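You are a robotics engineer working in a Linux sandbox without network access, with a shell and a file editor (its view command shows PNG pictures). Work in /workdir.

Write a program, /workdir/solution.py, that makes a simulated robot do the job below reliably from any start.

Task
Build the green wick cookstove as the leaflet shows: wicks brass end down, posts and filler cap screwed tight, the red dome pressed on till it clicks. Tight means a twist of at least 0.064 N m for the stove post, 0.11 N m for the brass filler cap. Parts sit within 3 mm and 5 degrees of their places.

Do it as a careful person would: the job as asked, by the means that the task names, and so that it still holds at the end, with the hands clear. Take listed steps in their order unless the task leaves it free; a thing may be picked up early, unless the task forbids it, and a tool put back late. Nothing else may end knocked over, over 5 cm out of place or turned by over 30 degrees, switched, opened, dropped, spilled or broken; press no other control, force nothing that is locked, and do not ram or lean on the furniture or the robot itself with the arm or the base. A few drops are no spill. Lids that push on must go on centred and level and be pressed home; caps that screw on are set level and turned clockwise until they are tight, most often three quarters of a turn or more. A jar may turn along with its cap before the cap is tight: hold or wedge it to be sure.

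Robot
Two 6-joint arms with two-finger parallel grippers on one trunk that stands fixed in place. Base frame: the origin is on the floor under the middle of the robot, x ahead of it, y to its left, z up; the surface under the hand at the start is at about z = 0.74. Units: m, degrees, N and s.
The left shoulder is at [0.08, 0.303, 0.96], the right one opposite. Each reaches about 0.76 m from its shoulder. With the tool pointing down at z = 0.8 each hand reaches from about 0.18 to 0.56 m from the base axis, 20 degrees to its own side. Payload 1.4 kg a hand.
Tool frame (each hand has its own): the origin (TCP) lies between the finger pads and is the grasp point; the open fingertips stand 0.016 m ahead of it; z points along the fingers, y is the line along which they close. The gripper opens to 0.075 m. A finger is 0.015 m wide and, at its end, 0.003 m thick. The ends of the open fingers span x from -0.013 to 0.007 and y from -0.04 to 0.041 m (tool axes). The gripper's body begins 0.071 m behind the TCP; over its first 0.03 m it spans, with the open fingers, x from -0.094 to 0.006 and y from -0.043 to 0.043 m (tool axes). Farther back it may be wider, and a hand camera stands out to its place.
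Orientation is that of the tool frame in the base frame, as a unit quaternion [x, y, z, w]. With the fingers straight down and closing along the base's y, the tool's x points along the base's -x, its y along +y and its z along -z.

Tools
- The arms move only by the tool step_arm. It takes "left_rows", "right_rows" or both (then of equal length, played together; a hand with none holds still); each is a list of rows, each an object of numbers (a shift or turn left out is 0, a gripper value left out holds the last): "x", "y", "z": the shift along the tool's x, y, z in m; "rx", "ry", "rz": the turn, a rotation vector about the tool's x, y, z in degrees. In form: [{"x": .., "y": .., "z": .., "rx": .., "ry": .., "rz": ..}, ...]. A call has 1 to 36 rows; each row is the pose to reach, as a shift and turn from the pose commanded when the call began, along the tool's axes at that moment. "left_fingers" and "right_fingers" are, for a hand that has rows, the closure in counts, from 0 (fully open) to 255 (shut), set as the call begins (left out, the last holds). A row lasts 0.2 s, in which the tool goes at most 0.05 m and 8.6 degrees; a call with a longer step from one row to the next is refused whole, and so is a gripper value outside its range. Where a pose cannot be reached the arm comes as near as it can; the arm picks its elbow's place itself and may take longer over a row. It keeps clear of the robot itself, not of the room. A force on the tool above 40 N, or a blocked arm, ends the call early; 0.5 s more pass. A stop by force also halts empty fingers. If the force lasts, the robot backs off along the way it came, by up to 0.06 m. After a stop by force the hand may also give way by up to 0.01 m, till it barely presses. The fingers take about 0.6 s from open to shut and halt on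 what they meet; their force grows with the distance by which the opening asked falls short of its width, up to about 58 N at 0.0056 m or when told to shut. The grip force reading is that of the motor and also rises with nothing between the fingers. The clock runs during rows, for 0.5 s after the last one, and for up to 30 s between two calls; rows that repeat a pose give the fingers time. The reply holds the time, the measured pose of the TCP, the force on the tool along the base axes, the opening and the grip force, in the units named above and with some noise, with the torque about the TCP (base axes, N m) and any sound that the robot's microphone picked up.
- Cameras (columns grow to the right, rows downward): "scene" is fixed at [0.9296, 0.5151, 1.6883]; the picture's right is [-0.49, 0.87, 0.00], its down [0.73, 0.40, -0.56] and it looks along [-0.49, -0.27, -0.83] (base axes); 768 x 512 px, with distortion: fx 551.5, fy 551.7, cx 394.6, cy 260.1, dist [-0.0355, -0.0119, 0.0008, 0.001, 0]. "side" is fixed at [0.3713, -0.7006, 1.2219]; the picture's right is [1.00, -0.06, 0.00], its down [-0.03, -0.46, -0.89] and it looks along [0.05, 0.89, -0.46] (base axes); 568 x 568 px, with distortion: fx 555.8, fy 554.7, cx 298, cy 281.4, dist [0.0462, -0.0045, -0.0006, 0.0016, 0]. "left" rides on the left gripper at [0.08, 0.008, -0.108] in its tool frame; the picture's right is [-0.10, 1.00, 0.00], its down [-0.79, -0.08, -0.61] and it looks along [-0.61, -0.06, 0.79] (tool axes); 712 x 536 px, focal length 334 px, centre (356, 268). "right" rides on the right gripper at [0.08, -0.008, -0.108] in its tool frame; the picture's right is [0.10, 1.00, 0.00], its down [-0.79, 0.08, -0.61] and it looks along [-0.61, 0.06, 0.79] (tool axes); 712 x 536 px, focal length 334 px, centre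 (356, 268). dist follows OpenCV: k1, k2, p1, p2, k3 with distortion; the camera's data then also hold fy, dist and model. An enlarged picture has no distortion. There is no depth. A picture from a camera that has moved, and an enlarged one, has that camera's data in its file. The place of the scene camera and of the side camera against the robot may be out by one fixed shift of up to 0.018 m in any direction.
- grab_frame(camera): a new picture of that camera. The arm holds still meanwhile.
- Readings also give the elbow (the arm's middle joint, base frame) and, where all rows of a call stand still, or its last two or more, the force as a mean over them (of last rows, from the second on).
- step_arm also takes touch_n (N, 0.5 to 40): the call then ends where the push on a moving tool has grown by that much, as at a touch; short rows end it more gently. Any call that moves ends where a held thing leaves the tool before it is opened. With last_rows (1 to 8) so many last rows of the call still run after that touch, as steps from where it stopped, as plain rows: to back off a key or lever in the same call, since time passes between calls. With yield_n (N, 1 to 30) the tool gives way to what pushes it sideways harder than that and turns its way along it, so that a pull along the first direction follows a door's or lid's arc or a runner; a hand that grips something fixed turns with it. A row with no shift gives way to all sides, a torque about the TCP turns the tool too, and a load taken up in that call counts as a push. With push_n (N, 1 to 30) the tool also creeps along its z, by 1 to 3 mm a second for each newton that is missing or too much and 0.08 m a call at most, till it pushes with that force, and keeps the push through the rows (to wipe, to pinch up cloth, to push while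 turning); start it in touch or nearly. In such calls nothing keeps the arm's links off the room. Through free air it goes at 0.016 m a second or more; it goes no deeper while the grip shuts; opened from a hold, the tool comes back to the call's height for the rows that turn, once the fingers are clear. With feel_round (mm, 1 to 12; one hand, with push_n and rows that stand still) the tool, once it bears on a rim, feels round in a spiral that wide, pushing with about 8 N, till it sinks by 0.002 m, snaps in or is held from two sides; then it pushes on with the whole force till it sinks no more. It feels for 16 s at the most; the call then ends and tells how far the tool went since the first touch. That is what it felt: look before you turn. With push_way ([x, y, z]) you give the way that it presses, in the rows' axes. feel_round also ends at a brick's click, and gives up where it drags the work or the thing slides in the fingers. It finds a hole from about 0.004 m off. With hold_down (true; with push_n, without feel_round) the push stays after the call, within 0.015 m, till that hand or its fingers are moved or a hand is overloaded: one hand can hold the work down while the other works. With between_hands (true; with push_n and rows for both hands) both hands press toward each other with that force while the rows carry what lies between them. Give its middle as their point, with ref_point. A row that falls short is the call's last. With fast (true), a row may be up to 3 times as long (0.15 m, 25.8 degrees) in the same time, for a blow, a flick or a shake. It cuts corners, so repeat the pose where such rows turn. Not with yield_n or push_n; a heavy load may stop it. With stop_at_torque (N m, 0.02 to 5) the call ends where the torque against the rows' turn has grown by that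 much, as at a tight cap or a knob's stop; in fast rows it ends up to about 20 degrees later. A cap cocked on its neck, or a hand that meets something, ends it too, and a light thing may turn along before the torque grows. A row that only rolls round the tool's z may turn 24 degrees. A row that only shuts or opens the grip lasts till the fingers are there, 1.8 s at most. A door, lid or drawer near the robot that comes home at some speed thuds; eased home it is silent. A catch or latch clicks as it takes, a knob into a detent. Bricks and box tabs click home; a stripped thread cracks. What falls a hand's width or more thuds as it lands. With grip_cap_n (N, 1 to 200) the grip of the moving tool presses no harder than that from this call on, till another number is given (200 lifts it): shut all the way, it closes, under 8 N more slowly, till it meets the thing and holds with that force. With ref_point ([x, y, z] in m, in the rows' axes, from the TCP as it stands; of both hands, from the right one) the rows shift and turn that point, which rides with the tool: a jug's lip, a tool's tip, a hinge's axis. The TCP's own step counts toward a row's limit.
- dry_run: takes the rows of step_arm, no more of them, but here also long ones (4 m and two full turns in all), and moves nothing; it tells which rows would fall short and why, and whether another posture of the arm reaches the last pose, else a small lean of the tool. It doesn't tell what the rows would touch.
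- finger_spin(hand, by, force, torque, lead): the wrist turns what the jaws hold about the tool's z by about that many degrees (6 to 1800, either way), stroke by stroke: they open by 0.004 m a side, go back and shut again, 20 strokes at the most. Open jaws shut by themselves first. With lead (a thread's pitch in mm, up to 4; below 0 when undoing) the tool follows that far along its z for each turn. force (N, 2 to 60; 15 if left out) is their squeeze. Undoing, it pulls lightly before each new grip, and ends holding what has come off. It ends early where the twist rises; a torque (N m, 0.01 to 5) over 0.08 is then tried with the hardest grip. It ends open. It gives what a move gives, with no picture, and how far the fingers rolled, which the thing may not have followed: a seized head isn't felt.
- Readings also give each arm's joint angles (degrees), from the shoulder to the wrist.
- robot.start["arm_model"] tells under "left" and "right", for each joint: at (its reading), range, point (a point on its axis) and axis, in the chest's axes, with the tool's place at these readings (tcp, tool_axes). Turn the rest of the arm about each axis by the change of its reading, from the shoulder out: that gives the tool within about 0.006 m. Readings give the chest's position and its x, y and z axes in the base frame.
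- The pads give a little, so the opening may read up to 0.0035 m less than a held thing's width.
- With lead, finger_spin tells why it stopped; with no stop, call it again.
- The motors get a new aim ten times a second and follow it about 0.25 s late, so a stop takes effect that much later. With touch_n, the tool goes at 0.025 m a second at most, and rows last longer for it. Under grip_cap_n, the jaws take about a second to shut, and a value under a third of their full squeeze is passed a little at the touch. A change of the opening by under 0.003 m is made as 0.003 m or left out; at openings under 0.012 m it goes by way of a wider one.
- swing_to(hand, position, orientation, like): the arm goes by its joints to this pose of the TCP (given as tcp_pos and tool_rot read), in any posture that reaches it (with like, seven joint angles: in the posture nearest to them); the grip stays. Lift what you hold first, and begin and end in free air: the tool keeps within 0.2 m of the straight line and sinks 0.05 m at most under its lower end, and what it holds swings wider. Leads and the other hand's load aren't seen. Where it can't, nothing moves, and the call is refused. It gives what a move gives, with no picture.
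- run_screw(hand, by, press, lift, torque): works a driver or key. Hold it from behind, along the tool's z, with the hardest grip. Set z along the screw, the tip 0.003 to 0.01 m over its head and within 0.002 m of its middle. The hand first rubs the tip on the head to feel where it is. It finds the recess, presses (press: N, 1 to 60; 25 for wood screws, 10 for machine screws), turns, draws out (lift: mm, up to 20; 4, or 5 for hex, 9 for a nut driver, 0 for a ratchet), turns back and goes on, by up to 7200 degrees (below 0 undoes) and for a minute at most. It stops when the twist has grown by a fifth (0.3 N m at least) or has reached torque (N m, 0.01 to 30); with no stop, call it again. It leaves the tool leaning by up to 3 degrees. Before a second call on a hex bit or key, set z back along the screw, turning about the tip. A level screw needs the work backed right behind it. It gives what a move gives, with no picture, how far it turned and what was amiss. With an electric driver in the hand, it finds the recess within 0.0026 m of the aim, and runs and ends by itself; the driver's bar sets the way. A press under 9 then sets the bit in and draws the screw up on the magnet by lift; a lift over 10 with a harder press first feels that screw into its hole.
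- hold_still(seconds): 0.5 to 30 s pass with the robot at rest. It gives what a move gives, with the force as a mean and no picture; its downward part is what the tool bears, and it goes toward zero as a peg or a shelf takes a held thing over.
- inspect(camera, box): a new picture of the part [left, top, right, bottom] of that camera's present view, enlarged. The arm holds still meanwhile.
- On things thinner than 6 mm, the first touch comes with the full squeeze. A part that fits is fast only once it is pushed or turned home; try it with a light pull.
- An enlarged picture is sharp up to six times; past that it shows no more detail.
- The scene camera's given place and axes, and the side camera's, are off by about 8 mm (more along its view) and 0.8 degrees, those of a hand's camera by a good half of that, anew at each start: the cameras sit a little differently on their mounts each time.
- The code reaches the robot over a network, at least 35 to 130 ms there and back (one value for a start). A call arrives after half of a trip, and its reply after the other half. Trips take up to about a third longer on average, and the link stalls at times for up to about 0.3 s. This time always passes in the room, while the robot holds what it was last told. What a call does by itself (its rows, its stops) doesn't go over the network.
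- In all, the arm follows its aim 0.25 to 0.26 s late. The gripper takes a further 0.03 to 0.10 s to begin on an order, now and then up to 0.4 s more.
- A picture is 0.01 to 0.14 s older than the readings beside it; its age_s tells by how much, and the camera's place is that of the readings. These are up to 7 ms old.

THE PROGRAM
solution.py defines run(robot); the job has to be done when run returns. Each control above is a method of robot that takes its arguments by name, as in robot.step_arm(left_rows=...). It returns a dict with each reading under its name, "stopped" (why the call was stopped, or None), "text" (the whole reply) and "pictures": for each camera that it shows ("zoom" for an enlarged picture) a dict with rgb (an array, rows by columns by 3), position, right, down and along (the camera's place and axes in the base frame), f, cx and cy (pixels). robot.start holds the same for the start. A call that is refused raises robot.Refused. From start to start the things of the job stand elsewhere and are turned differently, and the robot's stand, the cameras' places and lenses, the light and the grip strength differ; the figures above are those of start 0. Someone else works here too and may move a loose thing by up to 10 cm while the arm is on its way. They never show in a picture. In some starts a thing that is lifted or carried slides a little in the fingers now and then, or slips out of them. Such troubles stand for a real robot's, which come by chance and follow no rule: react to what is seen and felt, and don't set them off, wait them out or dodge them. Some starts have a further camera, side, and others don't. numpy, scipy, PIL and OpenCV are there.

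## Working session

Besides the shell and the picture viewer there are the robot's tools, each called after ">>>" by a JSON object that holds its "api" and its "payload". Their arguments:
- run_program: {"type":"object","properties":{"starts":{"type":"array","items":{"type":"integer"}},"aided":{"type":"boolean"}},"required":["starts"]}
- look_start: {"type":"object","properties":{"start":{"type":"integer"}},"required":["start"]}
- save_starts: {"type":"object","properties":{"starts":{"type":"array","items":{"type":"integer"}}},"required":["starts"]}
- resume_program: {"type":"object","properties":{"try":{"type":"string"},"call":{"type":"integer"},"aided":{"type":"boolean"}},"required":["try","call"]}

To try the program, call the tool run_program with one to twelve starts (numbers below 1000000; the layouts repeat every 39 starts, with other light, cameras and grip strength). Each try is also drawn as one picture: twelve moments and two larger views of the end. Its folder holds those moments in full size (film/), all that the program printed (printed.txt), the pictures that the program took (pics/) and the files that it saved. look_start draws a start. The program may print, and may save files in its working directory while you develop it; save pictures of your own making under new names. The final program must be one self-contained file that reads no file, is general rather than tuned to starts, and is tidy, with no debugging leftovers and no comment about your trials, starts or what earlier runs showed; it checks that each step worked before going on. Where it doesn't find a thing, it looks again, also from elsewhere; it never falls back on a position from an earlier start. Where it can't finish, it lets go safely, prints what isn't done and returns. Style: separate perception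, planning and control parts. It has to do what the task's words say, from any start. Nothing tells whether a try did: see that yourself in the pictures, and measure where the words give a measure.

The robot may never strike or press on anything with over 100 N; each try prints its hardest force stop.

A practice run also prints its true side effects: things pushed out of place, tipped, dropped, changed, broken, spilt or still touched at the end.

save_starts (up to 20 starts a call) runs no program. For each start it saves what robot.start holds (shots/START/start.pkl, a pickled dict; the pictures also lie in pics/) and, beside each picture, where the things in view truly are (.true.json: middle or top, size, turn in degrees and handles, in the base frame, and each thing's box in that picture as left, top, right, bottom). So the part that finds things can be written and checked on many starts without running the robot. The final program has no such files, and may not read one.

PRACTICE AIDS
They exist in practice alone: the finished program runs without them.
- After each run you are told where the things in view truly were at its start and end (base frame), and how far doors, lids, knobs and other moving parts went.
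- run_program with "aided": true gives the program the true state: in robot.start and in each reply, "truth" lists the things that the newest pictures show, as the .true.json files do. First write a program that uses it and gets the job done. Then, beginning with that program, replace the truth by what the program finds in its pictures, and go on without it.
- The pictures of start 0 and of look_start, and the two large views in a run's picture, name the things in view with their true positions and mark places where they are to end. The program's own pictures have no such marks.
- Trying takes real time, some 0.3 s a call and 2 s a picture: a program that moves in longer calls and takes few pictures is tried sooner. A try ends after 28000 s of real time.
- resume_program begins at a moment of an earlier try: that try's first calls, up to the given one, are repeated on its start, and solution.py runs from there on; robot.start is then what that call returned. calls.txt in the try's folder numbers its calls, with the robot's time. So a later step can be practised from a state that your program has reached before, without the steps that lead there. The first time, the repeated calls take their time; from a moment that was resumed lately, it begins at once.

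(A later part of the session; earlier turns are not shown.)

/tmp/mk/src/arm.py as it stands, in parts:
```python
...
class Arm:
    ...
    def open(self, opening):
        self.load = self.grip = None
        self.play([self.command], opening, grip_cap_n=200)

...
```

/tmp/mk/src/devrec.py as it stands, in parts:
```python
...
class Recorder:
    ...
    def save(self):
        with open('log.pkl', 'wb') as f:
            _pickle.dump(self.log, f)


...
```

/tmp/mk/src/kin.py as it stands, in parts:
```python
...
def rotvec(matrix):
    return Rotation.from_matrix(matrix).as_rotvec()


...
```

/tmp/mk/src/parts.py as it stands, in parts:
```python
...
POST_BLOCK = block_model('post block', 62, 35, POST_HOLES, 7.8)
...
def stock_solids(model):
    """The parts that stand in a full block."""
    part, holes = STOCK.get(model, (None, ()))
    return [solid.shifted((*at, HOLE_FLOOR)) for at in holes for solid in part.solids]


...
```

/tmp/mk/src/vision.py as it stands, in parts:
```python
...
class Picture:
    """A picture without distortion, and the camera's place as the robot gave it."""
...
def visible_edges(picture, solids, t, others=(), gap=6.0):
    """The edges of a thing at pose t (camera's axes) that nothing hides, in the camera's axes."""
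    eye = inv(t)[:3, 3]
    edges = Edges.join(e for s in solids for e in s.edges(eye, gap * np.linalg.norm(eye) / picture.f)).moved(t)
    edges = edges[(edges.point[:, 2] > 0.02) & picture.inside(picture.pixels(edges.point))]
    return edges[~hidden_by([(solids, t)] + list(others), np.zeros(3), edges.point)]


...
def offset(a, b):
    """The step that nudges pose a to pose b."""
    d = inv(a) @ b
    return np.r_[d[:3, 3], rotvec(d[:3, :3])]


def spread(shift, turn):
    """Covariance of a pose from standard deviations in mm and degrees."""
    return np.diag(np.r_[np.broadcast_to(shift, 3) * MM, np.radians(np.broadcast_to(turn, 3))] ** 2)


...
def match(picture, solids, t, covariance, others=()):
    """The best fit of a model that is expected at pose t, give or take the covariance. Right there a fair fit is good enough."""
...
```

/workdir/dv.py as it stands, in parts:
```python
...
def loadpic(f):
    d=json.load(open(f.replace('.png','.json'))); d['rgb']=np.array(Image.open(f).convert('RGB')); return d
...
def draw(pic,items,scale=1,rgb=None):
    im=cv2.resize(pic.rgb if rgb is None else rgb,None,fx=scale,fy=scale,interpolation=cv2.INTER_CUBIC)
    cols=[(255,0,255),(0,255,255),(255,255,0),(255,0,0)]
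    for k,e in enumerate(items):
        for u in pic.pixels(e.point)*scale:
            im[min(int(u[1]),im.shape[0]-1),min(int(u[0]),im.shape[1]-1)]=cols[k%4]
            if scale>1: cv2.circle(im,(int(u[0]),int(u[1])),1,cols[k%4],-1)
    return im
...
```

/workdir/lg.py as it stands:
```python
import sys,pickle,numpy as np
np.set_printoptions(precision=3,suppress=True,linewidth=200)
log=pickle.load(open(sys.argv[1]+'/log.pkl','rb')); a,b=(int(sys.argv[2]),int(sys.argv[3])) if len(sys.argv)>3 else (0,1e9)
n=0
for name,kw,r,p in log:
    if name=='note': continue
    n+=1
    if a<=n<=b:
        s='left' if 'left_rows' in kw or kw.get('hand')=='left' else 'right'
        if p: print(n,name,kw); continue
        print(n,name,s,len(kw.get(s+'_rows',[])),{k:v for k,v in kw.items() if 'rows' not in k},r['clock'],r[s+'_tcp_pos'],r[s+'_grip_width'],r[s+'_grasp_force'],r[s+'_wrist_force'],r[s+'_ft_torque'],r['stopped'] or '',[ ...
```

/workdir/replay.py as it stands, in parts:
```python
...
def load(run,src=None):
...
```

```bash
cd /workdir && awk -F'[][ ]' '$2>=700 && $2<=790' runs/035_start109/dev.txt | grep -v 'obs tank' | cut -c1-170 | head -90
```

```text
[700 162 1468] at grip w26.0 F [ 2.5 -1.6 -1.4] T [ 0.    0.04 -0.01] [-0.77  0.16 -1.45  0.23  0.07  0.09]  
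[701 162 1470] gripped w4.6 F [ 2.6 -2.7 -0.7] T [-0.11 -0.02 -0.01] [-2.11  0.18 -4.6   0.23  0.3   0.08]  
[702 162 1472] towed w4.6 F [ 2.6 -1.1 -0.5] T [-0.07 -0.01  0.02] [-0.98 -1.92 -3.77 -0.01  0.2  -0.33]  
[707 163 1482] search pot ring 0.32 0.67 (686 -131) | 0.22 0.22 (830 -142) | 0.18 0.22 (824 -143) | 0.17 0.19 (837 -188)
[707 163 1482] FOUND AGAIN pot ring [ 685.77 -131.17] [ 684.35 -131.96]
[707 163 1482] TOWED [ 4.2   1.86  0.    0.    0.   -0.93] [ 0.69 -0.13] -112
[707 170 1489] STAGE post [0.43 0.13]
[707 171 1490] PLAN post right 1.06 32 16
[709 171 1501] obs post block f725 score 0.54 n249 [ 8.56  7.48 -8.62  0.49  0.67 -0.01]
[709 172 1501] obs post f725 score 0.61 n122 [-1.99 -0.49  0.46 -0.13  0.11 -0.01]
[714 174 1519] obs post f705 score 0.61 n146 [-3.79  8.71 -2.42  0.32  0.04 -0.2 ]
[720 174 1526] at grip w25.5 F [-0.5 -0.3 -0.3] T [-0.03  0.   -0.01] [ 0.74  0.05  1.04 -0.14  0.1  -0.14]  
[721 174 1529] gripped w10.3 F [-1.5 -0.7  0.2] T [-0.01 -0.06  0.01] [ 0.86 -0.37  0.93  0.06  0.13 -0.02]  
[723 174 1533] obs post f510 score 0.89 n86 [-3.16  3.33 -2.62 -0.26  1.36  0.03]
[723 174 1533] held [-3.15  4.44 -2.96  0.41  1.76  0.04]
[728 177 1552] obs post f427 score 0.86 n78 [ 3.98 -4.24 -1.57 -2.97 -2.09 -0.07]
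[728 177 1552] obs post f481 score 0.93 n63 [-6.06  0.79  0.2  -4.44  0.53  0.33]
[729 177 1556] drop 17.6 miss [-1.91 -4.86 32.24 -0.86 -1.16] F [-1.1 -1.  -1. ] w10.3  
[730 177 1558] drop 8.5 miss [-7.46 -9.26 18.34 -0.02 -0.1 ] F [-1.6 -0.9 -1.5] w10.3  
[731 177 1559] drop 1.0 miss [-6.07 -8.55 18.14 -0.09 -0.17] F [-0.7  0.1  0.3] w10.3  
[734 177 1565] obs post f444 score 0.86 n89 [ 0.53  0.96 -0.41  0.68  0.12 -0.1 ]
[734 177 1565] obs post f719 score 0.90 n87 [-1.05 -0.11 -0.1  -0.2   0.24  0.07]
[735 177 1568] drop 2.4 miss [ -8.56 -11.16   8.69   0.77   0.75] F [ 1.1 -0.1 -1.5] w10.3  
[736 177 1570] drop 7.0 miss [-5.52 -6.3   4.17  0.44  0.38] F [-0.7 -0.7 -0.6] w10.3  
[737 177 1574] drop 2.5 miss [-2.95 -2.85  1.4   0.78  0.76] F [-1.2 -1.6 -0.1] w10.3  
[738 177 1577] drop 1.5 miss [-1.69 -1.46 -1.16  0.17  0.07] F [-1.3 -1.1 -1. ] w10.3  
[741 178 1584] obs post f421 score 0.86 n78 [ 1.8   0.99  0.12  0.74 -0.07 -0.29]
[741 178 1584] obs post f583 score 0.89 n69 [-4.1   8.84  0.57  3.74  1.54  0.2 ]
[741 178 1584] on thread? miss [-5.32 -7.55  0.92  3.24  3.47] F [-0.7 -1.7  0. ] w10.3  
[741 178 1584] HOP post 0.3
[742 178 1591] drop 0.0 miss [-2.86 -5.09  0.31  1.21  1.32] F [1.5 1.8 2.7] w10.3  
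[746 180 1603] obs post f419 score 0.91 n79 [ 1.23 -0.58  0.19  0.91 -0.18 -0.06]
[746 180 1603] obs post f579 score 0.90 n57 [-6.29  3.45 -0.04  1.06  2.14  0.48]
[747 180 1614] drop 1.0 miss [-2.47 -0.84  1.4   1.29  0.61] F [-2.5 -2.4  2. ] w10.1  
[748 180 1616] drop 1.0 miss [-0.06  1.16  1.69  0.3   0.03] F [1.  0.7 3.7] w10.1  
[751 181 1624] obs post f334 score 0.82 n71 [ 1.75  3.32 -0.41  1.69 -0.06 -0.3 ]
[751 181 1624] obs post f787 score 0.89 n86 [-2.72  7.17 -0.98  3.43  1.27  0.07]
[752 181 1628] drop 1.5 miss [-0.92 -0.5   0.55  1.42  0.9 ] F [1.3 1.  5.1] w10.1  
[754 181 1631] obs post f419 score 0.87 n84 [ 0.7   0.37  0.1   0.41  0.15 -0.18]
[754 181 1631] obs post f578 score 0.90 n66 [-2.44  7.68  0.26  3.66  1.    0.09]
[754 181 1631] on thread? miss [-6.05 -7.32  0.55  4.06  4.14] F [1.3 1.  5.1] w10.1  
[754 181 1631] HOP post 3.7
[755 181 1637] drop 0.0 miss [-2.72 -3.12 -0.76  1.24  1.87] F [-0.5 -1.2  0.5] w10.1  
[758 183 1646] obs post f421 score 0.90 n89 [-0.81  2.83 -0.18  2.21  0.44  0.09]
[758 183 1646] obs post f496 score 0.90 n63 [-2.28  2.76 -0.66  0.69  0.76  0.12]
[759 183 1649] drop 9.2 miss [-4.56 -5.15 31.37  1.84  1.9 ] F [ 2.5  1.8 -0.5] w10.1  
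[760 183 1651] drop 7.6 miss [-2.1  -1.87 22.68  0.95  0.53] F [ 0.7  1.5 -0.3] w10.1  
[761 183 1652] drop 4.0 miss [-0.98  0.   18.71  0.54  0.11] F [ 1.4  1.1 -0.3] w10.1  
[763 184 1655] obs post f422 score 0.88 n91 [ 2.71 -2.46 -0.46 -1.06 -0.59 -0.29]
[763 184 1655] obs post f722 score 0.91 n91 [-1.26  1.08 -0.13  0.5   0.43  0.07]
[764 184 1657] drop 2.4 miss [-0.94 -1.05 16.31  0.6   0.25] F [ 1.3  1.  -1. ] w10.1  
[765 184 1658] drop 2.4 miss [ 0.32 -0.5  14.65  0.07  0.17] F [ 0.9  1.6 -0.3] w10.1  
[766 184 1660] drop 2.4 miss [ 0.58  0.01 13.56  0.12  0.12] F [ 1.3  0.7 -0.4] w10.1  
[767 184 1661] drop 2.4 miss [ 0.55  0.35 11.86  0.05  0.04] F [0.6 0.7 0.1] w10.1  
[768 184 1662] drop 2.4 miss [-0.62  0.05  9.73  0.24  0.14] F [ 0.9 -0.4 -0.8] w10.1  
[769 184 1663] drop 2.4 miss [-0.17  0.06  7.94  0.24  0.14] F [ 0.7 -0.5 -0.3] w10.1  
[770 184 1666] drop 6.3 miss [-0.5   0.72  1.5   0.29  0.08] F [ 0.  -0.9  2.3] w10.1  
[772 184 1670] obs post f423 score 0.88 n91 [ 1.69 -2.06 -0.58 -0.66 -0.5  -0.13]
[772 184 1670] obs post f576 score 0.89 n68 [-1.72  2.66 -0.04  1.19  0.6   0.1 ]
[772 184 1670] on thread? miss [0.51 0.27 2.62 0.36 0.13] F [ 0.  -0.9  2.3] w10.1  
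[776 185 1679] obs post f936 score 0.74 n130 [-0.76 -0.76  2.02  0.36  0.25  0.1 ]
[776 185 1679] obs post f782 score 0.85 n157 [ 0.37 -0.23 -0.4  -0.03 -0.91 -0.1 ]
[776 185 1679] SEATED post True [0.5  2.61 0.09]
[776 186 1680] PLAN post left 0.18 20 -23
[779 187 1689] obs post f777 score 0.55 n172 [-0.36 -0.56  0.17  0.22 -0.23  0.01]
[781 187 1692] obs post f798 score 0.54 n198 [ 2.03 -0.18 -1.03  0.34 -0.48  0.14]
[788 187 1699] at grip w25.5 F [ 0.4  0.6 -1. ] T [ 0.01 -0.03  0.02] [ 0.91 -0.6   0.94 -0.03 -0.2  -0.05]  
[789 187 1704] gripped w12.9 F [ 0.8 -0.8  0.1] T [ 0.01 -0.02  0.01] [ 0.71 -1.09  0.95 -0.23 -0.1  -0.34]  
```

```bash
cd /workdir && python show.py runs/035_start109 709 714 723 728
```

```text
709 runs/035_start109/pics/758_zoom.png [('post block', 0.54), ('post', 0.61)]
714 runs/035_start109/pics/763_zoom.png [('post', 0.61)]
723 runs/035_start109/pics/772_zoom.png [('post', 0.89)]
728 runs/035_start109/pics/776_zoom.png [('tank', 0.79), ('post', 0.86)]
728 runs/035_start109/pics/777_zoom.png [('tank', 0.69), ('post', 0.93)]
```

View /workdir/v/m.png

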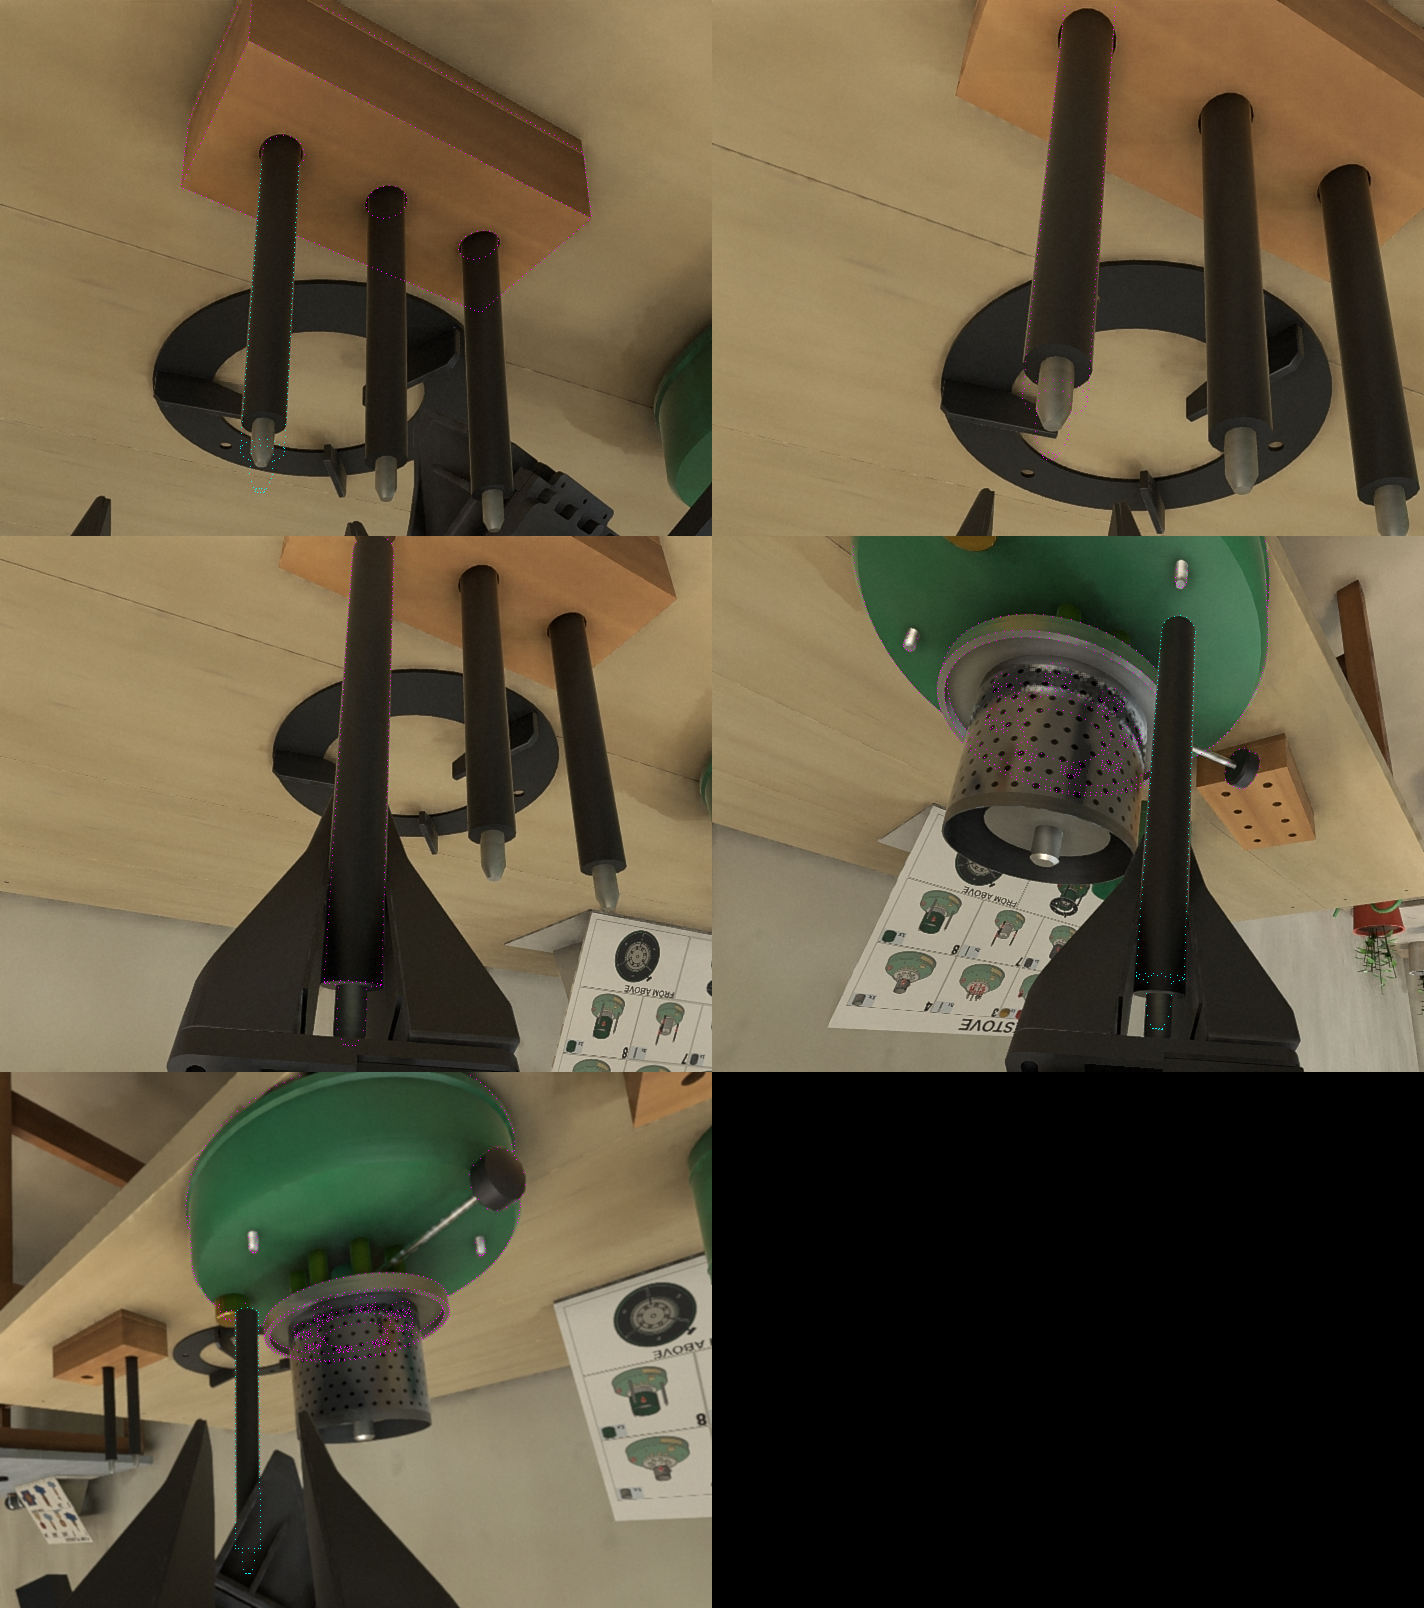

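```bash
cd /workdir && cat > t80.py <<'E'
from dv import *
from parts import *
import parts
M={m.name:m for m in vars(parts).values() if isinstance(m,Model)}
run='runs/035_start109'; log=pickle.load(open(run+'/log.pkl','rb'))
O=[r for n,k,r,p in log if n=='note' and k=='observe']
U=np.r_[[1e3]*3,[57.3]*3]
np.set_printoptions(precision=2,suppress=True,linewidth=200)
o=[o for o in O if o['n']==709][0]
p=Picture(loadpic(run+'/pics/758_zoom.png'))
S=POST_BLOCK.solids+stock_solids(POST_BLOCK)
f=match(p,S,o['expect'],spread(12,2))
print(f.score,offset(o['expect'],f.pose)*U, (o['camera']@f.pose)[:3,3],(o['camera']@o['expect'])[:3,3], (o['camera']@f.pose)[:3,2])
a=draw(p,[visible_edges(p,S,o['expect'],gap=4)],1); b=draw(p,[visible_edges(p,S,f.pose,gap=4)],1)
Image.fromarray(np.hstack([a,b])).save('v/m.png')
E
python t80.py; python lg.py runs/035_start109 706 711 | cut -c1-250; grep -n 'post block' runs/035_start109/dev.txt | cut -c1-160; grep -i 'block' runs/035_start109/printed.txt | head
```

```text
0.6599102737341223 [ 7.9   8.17 -7.29  0.11  0.16  0.4 ] [ 0.51 -0.18  0.73] [ 0.52 -0.19  0.74] [0. 0. 1.]
706 step_arm right 11 {} 896.3 [0.47, -0.1881, 0.8525] 0.0255 0.1 [0.4, 0.3, 0.5] [0.01, 0.05, -0.02]  
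707 grab_frame {'camera': 'right'}
708 step_arm right 4 {'right_fingers': 85} 906.5 [0.4494, -0.2561, 0.957] 0.0497 0.0 [-1.0, 0.4, -0.6] [-0.03, -0.06, -0.01]  
709 inspect {'camera': 'right', 'box': [249, 0, 577, 246]}
710 step_arm left 36 {} 917.2 [0.4741, 0.4614, 1.013] 0.0255 0.1 [1.4, 0.4, 1.1] [0.02, 0.02, -0.03]  
711 step_arm left 12 {} 920.1 [0.269, 0.565, 1.0631] 0.0255 0.1 [1.3, 0.4, 1.1] [0.03, 0.01, 0.03]  
15:[31 31 99] search post block 0.50 0.74 (517 -193) | 0.47 0.72 (513 -188) | 0.46 0.73 (515 -190) | 0.43 0.77 (513 -184) | 0.41 0.77 (514 -184)
653:[709 171 1501] obs post block f725 score 0.54 n249 [ 8.56  7.48 -8.62  0.49  0.67 -0.01]
940:[1011 221 2361] obs post block f716 score 0.66 n202 [-4.6  -1.81 -6.1  -0.06  0.2   0.12]
```

View /workdir/v/m.png

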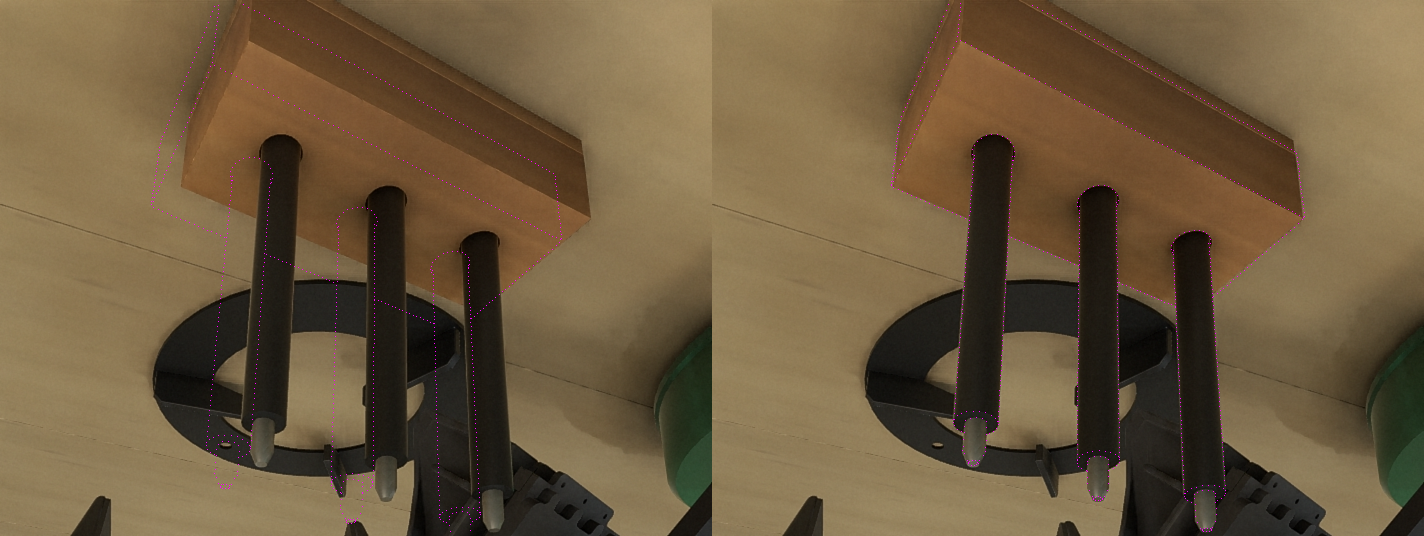

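```bash
cd /workdir && cat > t81.py <<'E'
from dv import *
from parts import *
import sys
run=sys.argv[1]; side=sys.argv[2]; log=pickle.load(open(run+'/log.pkl','rb'))
U=np.r_[[1e3]*3,[57.3]*3]
np.set_printoptions(precision=1,suppress=True,linewidth=200)
last={}; q={}
for n,k,r,p in log:
    if n!='note':
        for s in ('left','right'):
            if s+'_joint angles' in r: q[s]=np.array(r[s+'_joint angles'])
        if p:
            d=list(p.values())[0]; last[k['camera']]=d
    elif k=='observe' and r['score']>0.45 and r['name'] in ('tank','post block','wick block','pot ring','heat shield') :
        s=min(last,key=lambda s:np.linalg.norm(last[s]['position']-r['camera'][:3,3]))
        if s==side and int(sys.argv[3])<=r['n']<=int(sys.argv[4]):
            e=r['camera']@r['expect']; f=r['camera']@r['fit']
            print(r['n'],r['name'][:10].ljust(10),'%.2f'%r['score'],q[s][[0,1,3,4,5,6]].round().astype(int),np.r_[f[:3,3]-e[:3,3],rotvec(f[:3,:3]@e[:3,:3].T)]*U)
E
python t81.py runs/035_start109 right 0 1100 | awk 'NR<=45 || NR%3==0' | cut -c1-130
```

```text
24 tank       0.75 [36 38 45 61 90  0] [-1.2 -1.3 -8.2  0.7  2.1 -0.3]
26 tank       0.73 [ 26  37  69  33  72 -17] [-1.6  3.7 -2.7 -0.3  0.3  0.3]
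28 tank       0.71 [ 24  30  78  33  71 -19] [ 0.8 -0.9  0.8  0.  -0.1 -0.1]
31 tank       0.72 [ 52  54  38  54 120  37] [ 0.5  1.   3.5  0.2 -0.1 -0.1]
135 tank       0.75 [39 28 99  0 89  0] [-0.8 -0.2  0.9  0.2  0.3 -0.1]
140 tank       0.68 [39 28 99  0 89  0] [ 0.3 -0.  -0.2 -0.1  0.  -0. ]
156 tank       0.68 [39 28 99  0 89  0] [-0.9  0.  -0.  -0.  -0.  -0.4]
175 tank       0.79 [ 38  62  34  62  83 -16] [-3.3  1.4  0.5  0.3  0.1  0.7]
181 tank       0.71 [ 38  62  43  54  82 -17] [-1.5  0.1 -1.  -0.4  0.3 -0. ]
191 tank       0.72 [ 38  63  45  52  82 -17] [ 0.1  0.   0.3  0.1 -0.1 -0.1]
196 tank       0.97 [ 38  63  39  57  82 -17] [ 0.4  0.8  0.6  0.1 -0.1  0. ]
199 tank       0.75 [38 39 86 13 84 -5] [ 1.6 -1.8  0.7  0.1 -0.1 -0.4]
210 tank       0.68 [ 47  56  64  37 128  54] [-1.6  0.5  1.3 -0.  -0.1  0.4]
217 tank       0.67 [ 47  56  64  38 127  55] [-1.4  1.1  0.4 -0.  -0.   0.2]
223 tank       0.66 [ 47  56  64  38 127  55] [-1.   1.2  0.1 -0.   0.   0.2]
228 tank       0.68 [ 47  56  64  38 127  55] [-1.4  0.8  0.1 -0.   0.   0. ]
233 tank       0.64 [ 47  56  64  38 127  54] [-0.3 -0.2  0.8  0.  -0.1 -0. ]
238 tank       0.68 [ 47  55  66  36 127  53] [-1.7  1.   0.5 -0.   0.   0.7]
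248 tank       0.72 [ 32  52  73  27  55 -44] [ 0.4  1.8 -1.2  0.1  0.1 -0.5]
256 tank       0.70 [ 32  52  72  28  55 -45] [-1.3  1.2 -0.6  0.1  0.  -0.1]
262 tank       0.70 [38 40 90  7 85 -4] [ 0.5  0.5  1.9  0.2 -0.1  0.4]
276 tank       0.77 [ 41  14 109   3  88   0] [-0.5 -1.5 -0.1  0.   0.2 -0.1]
280 tank       0.76 [ 41  14 109   3  88   0] [ 0.3  0.3  0.9 -0.  -0.   0. ]
292 tank       0.73 [ 41  14 109   3  88   0] [ 0.1 -0.4  0.1 -0.   0.  -0.1]
305 tank       0.79 [ 41  14 109   3  88   0] [ 0.9 -0.2 -0.1  0.   0.   0.1]
309 tank       0.75 [ 41  14 109   3  88   0] [ 0.1 -0.2  0.   0.   0.  -0. ]
321 tank       0.70 [ 41  14 109   3  88   0] [-0.  -0.9  0.  -0.   0.  -0.1]
335 tank       0.76 [ 41  14 109   3  88   0] [ 0.6 -0.6 -0.1  0.   0.  -0.1]
339 tank       0.74 [ 41  14 109   3  88   0] [-0.1 -0.3 -0.  -0.   0.  -0.1]
351 tank       0.73 [ 41  14 109   3  88   0] [ 0.1 -0.5  0.1 -0.   0.  -0.1]
365 tank       0.76 [ 41  14 109   3  89   0] [ 1.4 -0.4 -0.   0.   0.   0.1]
369 tank       0.73 [ 41  14 109   3  89   0] [ 0.  -0.1 -0.   0.   0.   0.1]
382 tank       0.73 [ 41  14 109   3  89   0] [ 0.  -0.  -0.1  0.   0.   0. ]
395 tank       0.77 [ 41  14 109   3  89   0] [ 0.5 -0.4  0.   0.   0.   0.1]
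399 tank       0.74 [ 41  14 109   3  89   0] [-0.2 -0.2 -0.  -0.   0.   0. ]
412 tank       0.75 [ 41  14 109   3  89   0] [-0.1 -0.2  0.1 -0.   0.1 -0. ]
427 tank       0.75 [ 41  14 109   3  89   0] [ 1.   0.2  0.   0.  -0.  -0.1]
431 tank       0.75 [ 41  14 109   3  89   0] [-0.  -0.1  0.   0.  -0.   0.1]
443 tank       0.73 [ 41  14 109   3  89   0] [0.1 0.2 0.1 0.  0.  0.2]
456 tank       0.75 [ 41  14 109   3  89   0] [ 0.5 -0.1  0.   0.   0.   0.1]
460 tank       0.72 [ 41  14 109   3  89   0] [ 0.  -0.2  0.1  0.   0.  -0. ]
471 tank       0.73 [ 41  14 109   3  89   0] [ 0.3  0.   0.1  0.   0.  -0.1]
485 wick block 0.81 [55 54 56 16 89  0] [ 0.6  0.6  6.4  0.1 -0.1 -0.1]
490 wick block 0.87 [55 54 56 16 89  0] [-0.5  0.   0.4 -0.1  0.1  0. ]
501 wick block 0.83 [55 54 56 16 89  0] [-0.1  0.2  0.2 -0.   0.   0.1]
532 tank       0.71 [ 45  11 100  26  88   0] [-0.2 -0.3  0.1  0.   0.1  0.2]
569 tank       0.70 [ 45  11 100  26  89   0] [0.5 0.4 0.2 0.1 0.  0.2]
601 tank       0.84 [ 45  11 100  26  89   0] [-0.5  0.3  0.2  0.1  0.   0.3]
671 tank       0.71 [ 43   6 112   8  88   0] [ 0.2 -1.1  0.   0.1 -0.  -0.1]
709 post block 0.54 [  5   8 104  37  84  -8] [-6.8  9.1 -8.6 -0.6  0.5 -0. ]
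741 tank       0.79 [48 70 15 68 89  2] [-0.5  2.6  1.   0.1 -0.1  0.2]
754 tank       0.79 [48 51 55 38 89  1] [-0.2  1.   1.1  0.1 -0.2 -0. ]
772 tank       0.80 [48 43 72 20 90  2] [-0.6  0.1 -1.3 -0.   0.1  0. ]
801 tank       0.82 [46 37 70 29 89  0] [ 0.5 -0.7  0.1 -0.1 -0.1 -0.3]
822 tank       0.82 [46 37 70 29 89  0] [ 0.2 -0.1  0.1 -0.1 -0.1 -0.1]
841 tank       0.81 [46 37 70 29 89  0] [ 0.1  0.2 -0.3 -0.1 -0.  -0.2]
859 tank       0.80 [46 37 70 29 89  0] [ 0.1 -0.1  0.1 -0.1 -0.  -0.1]
875 tank       0.78 [46 37 70 29 89  0] [ 0.1  0.2 -0.   0.1  0.   0. ]
891 tank       0.80 [46 37 70 29 89  0] [ 0.2 -0.2  0.  -0.1 -0.  -0.1]
1009 tank       0.78 [46 37 71 29 89  0] [ 1.5  0.7  1.1  0.1 -0.3  0. ]
1027 tank       0.78 [49 49 53 46 91  2] [-0.1  1.5  0.8  0.2 -0.1  0.1]
1042 tank       0.78 [48 26 74 47 89  0] [-0.  -0.4  1.2  0.2 -0.1  0.3]
1070 tank       0.76 [49  5 84 56 89  0] [ 0.9 -1.   0.2  0.1 -0.   0.3]
```

```bash
cd /workdir && for r in runs/029* runs/03[1-5]*; do echo -n "$r: "; grep -h 'gripped' $r/dev.txt | sed 's/.*gripped w\([0-9.]*\).*/\1/' | tr '\n' ' '; echo; done; python - <<'E'
import json
d=json.load(open('/workdir/shots/31/pics/000_scene.true.json')) if __import__('os').path.exists('/workdir/shots/31/pics/000_scene.true.json') else None
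print([ (t['name'],t['centre']) for t in (d if isinstance(d,list) else d.get('things',[])) if 'block' in t['name'] or 'tank' in t['name'] or 'post' in t['name']] if d else __import__('os').listdir('/workdir/shots/31/pics'))
E
```

```text
runs/029_start3: 19.8 27.0 4.9 19.8 27.0 6.5 6.5 6.5 6.1 6.5 6.5 6.5 6.5 56.2 12.9 1.9 12.9 12.9 12.9 0.8 1.9 4.6 
runs/029_start4: 13.1 5.1 19.8 26.9 6.4 6.4 6.4 6.4 6.4 6.4 6.4 6.4 56.6 12.8 1.6 12.2 
runs/031_start12: 12.9 4.9 19.8 19.8 27.0 6.5 6.5 6.5 
runs/031_start6: 12.9 19.8 27.1 11.5 19.8 27.1 6.4 6.2 6.7 
runs/032_start12: 56.6 2.3 12.2 
runs/032_start6: 57.0 2.1 12.9 1.8 
runs/033_start12: 
runs/033_start33: 
runs/034_start43: 13.0 5.0 19.4 27.0 6.5 6.5 6.5 6.5 6.5 6.5 6.8 6.5 56.9 13.0 2.2 12.6 12.6 13.0 1.8 4.7 
runs/034_start70: 13.0 5.0 19.9 19.4 26.9 6.2 6.2 6.2 6.2 6.2 6.2 6.2 6.5 57.1 13.0 2.9 1.2 4.6 4.6 
runs/035_start109: 13.1 5.1 19.8 19.6 26.9 6.9 6.2 6.2 6.2 6.2 6.2 6.2 6.2 6.2 57.0 12.9 2.5 1.8 4.6 4.6 10.3 12.9 12.9 
runs/035_start65: 19.4 26.7 13.0 20.6 19.4 19.4 26.7 6.4 6.4 6.4 6.4 6.4 6.4 6.4 6.4 6.4 57.1 13.0 2.3 4.6 4.6 12.8 
[('green stove tank', [0.679, 0.152, 0.792]), ('stove post', [0.51, -0.141, 0.826]), ('stove post', [0.506, -0.185, 0.826])]
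```

```bash
cd /workdir && cat replay.py mock.py | head -190; cat src/kin.py | sed -n 60,134p
```

```text
# replay.py RUN : replays a logged run with its own program (RUN/solution.py) and dumps all Eyes.fit inputs to RUN/fits.pkl
import sys,os,glob,json,pickle,re,numpy as np
from PIL import Image
def load(run,src=None):
    run=os.path.abspath(run); os.makedirs('/tmp/rp',exist_ok=True); os.chdir('/tmp/rp')
    S=type(sys)('sol'); sys.modules['sol']=S
    exec(compile(open(src or run+'/solution.py').read(),src or run+'/solution.py','exec'),S.__dict__)
    log=[l for l in pickle.load(open(run+'/log.pkl','rb')) if l[0]!='note']; files={}
    for f in glob.glob(run+'/pics/*.json'):
        d=json.load(open(f)); files[(tuple(d['position']),tuple(d['along']),d['f'],d['cx'],d['age_s'])]=f.replace('.json','.png')
    class R:
        Refused=KeyboardInterrupt; n=0; last={}
        start=pickle.load(open('/workdir/shots/%s/start.pkl'%re.search(r'start(\d+)',run)[1],'rb')) if not os.path.exists(run+'/start.pkl') else pickle.load(open(run+'/start.pkl','rb'))
        def __getattr__(s,name):
            def call(**kw):
                nm,k,r,p=log[s.n]; s.n+=1; assert nm==name,(s.n,nm,name)
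                P={}
                for c,d in p.items():
                    f=files[(tuple(d['position']),tuple(d['along']),d['f'],d['cx'],d['age_s'])]
                    P[c]=dict(d,rgb=np.array(Image.open(f).convert('RGB'))); s.last[id(P[c]['rgb'])]=f
                return dict(r,pictures=P)
            return call
    return S,R()
if __name__=='__main__':
    run=os.path.abspath(sys.argv[1]); S,r=load(run); S.debug=lambda *a:None; D=[]
    models={id(m.solids):m.name for m in vars(S).values() if isinstance(m,S.Model)}; hs=S.hand_solids
    def hand(w): s=hs(w); models[id(s)]=w; return s
    S.hand_solids=hand; fit0=S.Eyes.fit
    def fit(e,view,thing,more=0.0):
        t,c=e.belief.relative(thing,view.frame); f=fit0(e,view,thing,more)
        D.append(dict(n=r.n,file=r.last[id(view.picture.rgb)],name=thing.model.name,t=t,cov=c+more+S.spread(.3,.1),held=isinstance(thing.parent,S.Tool),
             others=[(models[id(s)],p) for s,p in e.screens(view,thing.model,thing.pose,[thing])],fit=f.pose,score=f.score,count=f.count))
        return f
    S.Eyes.fit=fit
    try: (S.test if hasattr(S,"test") else S.run)(r)
    except Exception as e: print('ended',repr(e)[:100])
    print(r.n,len(D)); pickle.dump(D,open(run+'/fits.pkl','wb'))
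# offline kinematic mock: python mock.py START... (perfect perception; prints plans, troubles, collisions)
import sys,os,time,pickle,importlib.util,numpy as np
from build import build
src=build(); S=type(sys)('sol'); sys.modules['sol']=S
OUT=[]; VERB='-v' in sys.argv
def debug(tag,*a):
    if tag in('PLAN','TWIST','TROUBLE','TOW','STAGE','TOWED','HANDOVER') or (tag=='travel' and a[2] is None):
        OUT.append((tag,)+a)
        if VERB: print(tag,*(a if tag!='travel' else (a[0].side,a[0].pose[:3,3],a[1][:3,3])),flush=True)
S.debug=debug; S.U=np.r_[[1e3]*3,[57.3]*3]
open('/tmp/mock_%d.py'%os.getpid(),'w').write(src)
exec(compile(src,'/tmp/mock_%d.py'%os.getpid(),'exec'),S.__dict__)
from sol import *
np.set_printoptions(precision=3,suppress=True,linewidth=200)
M={m.name:m for m in vars(S).values() if isinstance(m,Model)}
L=pickle.load(open('/workdir/v/layouts.pkl','rb'))
class Robot:
    Refused=KeyboardInterrupt
    def __init__(s):
        s.K={k:Kinematics(k) for k in('left','right')}; s.cmd={'left':pose([.3,.34,1.03],tool_axes(0,0)),'right':pose([.274,-.0075,.98],tool_axes(0,0))}
        s.w={k:.075 for k in s.K}; s.now=dict(s.cmd); s.fz=0; s.tz=0; s.job=None; s.seat=None; s.turned={}; s.rows=s.calls=s.pics=0; s.worst=[]
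        s.start=s.reply(); s.start['pictures']={k:s.pic(k) for k in s.K}
    def pic(s,k,box=None):
        t=s.now[k]@s.K[k].camera_mount(); f,cx,cy=334,356,268
        if box is not None: z=712/(box[2]-box[0]); f,cx,cy=f*z,(cx-box[0])*z,(cy-box[1])*z
        return dict(rgb=np.zeros((536,712,3),np.uint8),f=f,cx=cx,cy=cy,position=t[:3,3],right=t[:3,0],down=t[:3,1],along=t[:3,2])
    def reply(s,text='',stopped=None):
        r=dict(text=text,stopped=stopped)
        for k,K in s.K.items():
            q=K.inverse(s.now[k])[0]
            r.update({k+'_tcp_pos':s.now[k][:3,3],k+'_joint angles':[-K.sign*q[0],q[1],0,q[2],q[3],90+K.sign*q[4],K.sign*q[5]],k+'_grip_width':s.w[k],k+'_wrist_force':[0,0,s.fz],k+'_ft_torque':[0,0,s.tz]})
        return r
    def grab_frame(s,camera): s.pics+=1; return dict(pictures={camera:s.pic(camera)})
    def inspect(s,camera,box): s.pics+=1; return dict(pictures={'zoom':s.pic(camera,box)})
    def step_arm(s,**o):
        k='left' if 'left_rows' in o else 'right'; K=s.K[k]; cell=s.job.cell; A=next(a for a in cell.arms if a.side==k); s.calls+=1; s.rows+=len(o[k+'_rows'])+2.5
        if k+'_fingers' in o: s.w[k]=A.grip.thickness if o[k+'_fingers']==255 else .075*(1-o[k+'_fingers']/255)
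        c0=last=s.cmd[k]; text=''; stopped=None; s.fz=s.tz=0
        gripped=[] if A.grip is None else [min([t for t in cell.eyes.things if A.grip in [GRIPS.get(t.model)]+HITCHES.get(t.model,[])],key=lambda t:np.linalg.norm(outline(t)-A.pose[:3,3],axis=1).min())]
        room=cell.room(gripped); B=cell.partner(A); bb=arm_balls(B.kin,B.pose,s.w[B.side])[::3]
        assert 1<=len(o[k+'_rows'])<=36
        for w in o[k+'_rows']:
            t=nudge(c0,np.r_[[w['x'],w['y'],w['z']],np.radians([w['rx'],w['ry'],w['rz']])]); d=offset(last,t)
            assert np.linalg.norm(d[:3])<.05*(3 if o.get('fast') else 1) and np.degrees(np.linalg.norm(d[3:]))<8.6*(3 if o.get('fast') else 1),d
            q,sl=K.inverse(t)
            if sl<0 or np.any(q<K.LOW-2) or np.any(q>K.HIGH+2): text='out of reach'; OUT.append(('REACH',k,sl,q)); break
            last=t; ab=arm_balls(K,A.tool.at(q),s.w[k]); c=room.clearance(ab)
            if c<-0.001: OUT.append(('HIT',k,round(c*1e3,1),t[:3,3])); S.debug('HIT',k,t)
            c=(np.linalg.norm(ab[::3,None,:3]-bb[:,:3],axis=2)-ab[::3,3:]-bb[:,3]).min()
            if c<0.01: OUT.append(('ARMS',k,round(c*1e3,1)))
        s.cmd[k]=s.now[k]=last
        if A.load is not None and s.seat is not None:
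            aside,h,_=s.seat.miss(A.tool.at(K.inverse(last)[0])@A.load.local)
            if aside<.004 and h<s.seat.rest: s.fz=(s.seat.rest-h)*1000; s.now[k]=raised(last,s.seat.rest-h); text='snap' if s.fz>4.2 else ''
        if A.load is None and A.grip is not None and gripped[0].model in THREADS:
            p=gripped[0]; s.turned[p]=s.turned.get(p,0)-np.degrees(rotvec(last[:3,:3]@c0[:3,:3].T)[2])
            if s.turned[p]>THREADS[p.model][1]: s.tz=.3; p.local[2,3]=p.seat.local[2,3]
        return s.reply(text,stopped)
def survey(cell):
    l=L[cell.robot.n]; cell.tank=cell.eyes.add(TANK,l['tank'].copy(),STANDING)
    for m in cell.LOOSE: cell.enrol(m,l[m.name].copy())
    cell.surveyed=True
    for a in cell.arms[::-1]: cell.park(a)
def observe(eyes,views,thing,widely=False):
    n=max(len(visible_edges(v.picture,thing.model.solids,inv(v.camera)@thing.pose,eyes.screens(v,thing.model,thing.pose,[thing]))) for v in views)
    return Fit(thing.pose,score=.8*(n>=15),count=n)
def hunt(cell,model,spots,apart=(),**o):
    for arm in sorted(cell.arms,key=lambda arm:(arm.load is not None,np.linalg.norm(spots[0]-arm.kin.base))):
        if cell.face(arm,spots[0],0.38,lean=20): break
    return standing(next(t for t in apart if t.model is model).pose)
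place=Fitter.place
def placing(f,arm,seat):
    f.cell.robot.seat=seat
    try: return place(f,arm,seat)
    finally: f.cell.robot.seat=None
Arm.loaded=lambda a,t,p,f:a.as_read(raised(t,f[2]/1e4))
Eyes.follow_slide=lambda *a:None
Cell.survey=survey; Eyes.observe=observe; Cell.hunt=hunt; Fitter.place=placing
def start(i):
    r=Robot(); r.n=i%39; r.job=j=Job(r); OUT.clear()
    if i>=39:
        g=np.random.default_rng(i)
        for a in j.cell.arms:
            e=g.multivariate_normal(np.zeros(15),a.tool.covariance())*.8; e[6:12]=0; a.tool.correct(e)
    return j
def report(i,j,t0):
    r=j.cell.robot; t=j.cell.tank.pose; s=[]
    plans={}
    for o in OUT:
        if o[0]=='PLAN': plans[o[1]]=max(plans.get(o[1],0),o[4]) if o[1]=='wick' else (plans[o[1]]+'/' if o[1] in plans else '')+o[2][0].upper()+str(o[4])
    print('%2d'%i,'(%d)'%(i%39),'done',len(j.done),'tank %.0f %.0f %.0f in %.0f'%(t[0,3]*1e3,t[1,3]*1e3,bearing(t[:3,0]),j.layout.inset(t[None,:2,3])[0]*1e3),
      'tow',''.join(o[1][0]+str(o[4]) for o in OUT if o[0]=='TOW'),'HANDOVER'*any(o[0]=='HANDOVER' for o in OUT),'stage',''.join(o[1].split()[-1][0] for o in OUT if o[0]=='STAGE'),
      'lean',' '.join('%s%s'%(k.split()[0][0] if 'sleeve' in k else k.split()[-1][:2],v) for k,v in plans.items()),
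      'twist',' '.join('%d/%d%s'%(o[3],o[5],'!'*bool(o[6])) for o in OUT if o[0]=='TWIST'),'calls %d pics %d %.0fs cpu %.0f'%(r.calls,r.pics,r.rows*.2,time.time()-t0),flush=True)
    bad=[o for o in OUT if o[0] in('TROUBLE','HIT','ARMS','REACH')]; seen={}
    for o in bad: seen.setdefault((o[0],str(o[1])),[]).append(o)
    for k,v in seen.items(): print('     ',len(v),'x',*min(v,key=lambda o:o[2] if len(o)>2 else 0),flush=True)
if __name__=='__main__':
    for i in [int(a) for a in sys.argv[1:] if a[0]!='-']:
        t0=time.time(); j=start(i)
        if '-a' in sys.argv: j.assemble=lambda:0
        j.run(); report(i,j,t0)
    return (degrees + 180.0) % 360.0 - 180.0


def tool_axes(heading, lean):
    """Jaws level, fingers leaning from straight down toward the compass heading (degrees)."""
    s, c = np.sin(np.radians(lean)), np.cos(np.radians(lean))
    return rot_z(heading) @ np.array([[-c, 0, s], [0, 1, 0], [-s, 0, -c]])


class Kinematics:
    """One arm. Angles in degrees: swing, shoulder, elbow, wrist pitch, wrist yaw, roll."""
    UPPER, FORE, FORE_SIDE, WRIST, HAND, CRANK, SHOULDER = 0.264, 0.245, 0.06, 0.074, 0.1663, 0.044, 0.02
    LOW = np.array([-148.0, -88.0, 2.0, -88.0, -88.0, -118.0])
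    HIGH = np.array([148.0, 118.0, 175.0, 88.0, 88.0, 118.0])

    def __init__(self, side):
        self.sign = 1.0 if side == 'left' else -1.0
        self.base = np.array([0.06, 0.3 * self.sign, 0.96])

    def camera_mount(self):
        axes = rot_z(5.59 * self.sign) @ rot([0, -np.radians(CAMERA_PITCH), 0]) @ rot_z(90)
        return pose(CAMERA + (0, 0.0078 * self.sign, 0), axes)

    def from_readings(self, a):
        return np.array([-self.sign * a[0], a[1], a[3], a[4], self.sign * (a[5] - 90.0), self.sign * a[6]])

    def frames(self, q):
        """Points and axes of the six joints, and the tool's pose."""
        q = np.radians(q)
        r = rot([0, 0, q[0]])
        points, axes = [self.base], [UP]
        p = self.base + r @ [self.SHOULDER, 0, 0]
        for angle, link in ((q[1], (0, 0, self.UPPER)), (q[2], (-self.FORE_SIDE, 0, self.FORE)), (q[3], (0, 0, self.WRIST))):
            points.append(p)
            axes.append(r[:, 1])
            r = r @ rot([0, angle, 0])
            p = p + r @ link
        points.append(p)
        axes.append(-r[:, 0])
        r = r @ rot([-q[4], 0, 0])
        points.append(p)
        axes.append(-r[:, 2])
        r = r @ rot([0, 0, -q[5]])
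        return np.array(points), np.array(axes), pose(p + r @ [self.CRANK, 0, self.HAND], r)

    def forward(self, q):
        return self.frames(q)[2]

    def rates(self, q):
        """How the tool moves and turns with each joint (rows), for a radian."""
        points, axes, t = self.frames(q)
        return np.c_[np.cross(axes, t[:3, 3] - points), axes]

    def shifting(self, q):
        """The joints' turns that shift the tool along each of the base's axes (columns), for a metre. They stay finite at full stretch."""
        rates = self.rates(q)
        return np.degrees(rates @ np.linalg.inv(rates.T @ rates + 1e-4 * np.eye(6)))[:, :3]

    def inverse(self, t):
        """Joint angles for a tool pose, and the slack left in the arm's stretch (m, below 0: out of reach)."""
        r = t[:3, :3]
        w = t[:3, 3] - r @ [self.CRANK, 0, self.HAND] - self.base
        swing = np.arctan2(w[1], w[0])
        r = rot([0, 0, -swing]) @ r
        yaw = np.arcsin(np.clip(r[1, 2], -1, 1))
        pitch = np.arctan2(r[0, 2], r[2, 2]) % (2 * np.pi)
        rest = (rot([0, pitch, 0]) @ rot([-yaw, 0, 0])).T @ r
        roll = -np.arctan2(rest[1, 0], rest[0, 0])
        out = np.hypot(w[0], w[1]) - self.SHOULDER - self.WRIST * np.sin(pitch)
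        high = w[2] - self.WRIST * np.cos(pitch)
        fore, span = np.hypot(self.FORE, self.FORE_SIDE), np.hypot(out, high)
        bend = np.arccos(np.clip((span ** 2 - self.UPPER ** 2 - fore ** 2) / (2 * self.UPPER * fore), -1, 1))
        shoulder = np.arctan2(out, high) - np.arctan2(fore * np.sin(bend), self.UPPER + fore * np.cos(bend))
        elbow = bend + np.arctan2(self.FORE_SIDE, self.FORE)
        return np.degrees([swing, shoulder, elbow, pitch - shoulder - elbow, yaw, roll]), self.UPPER + fore - span
```

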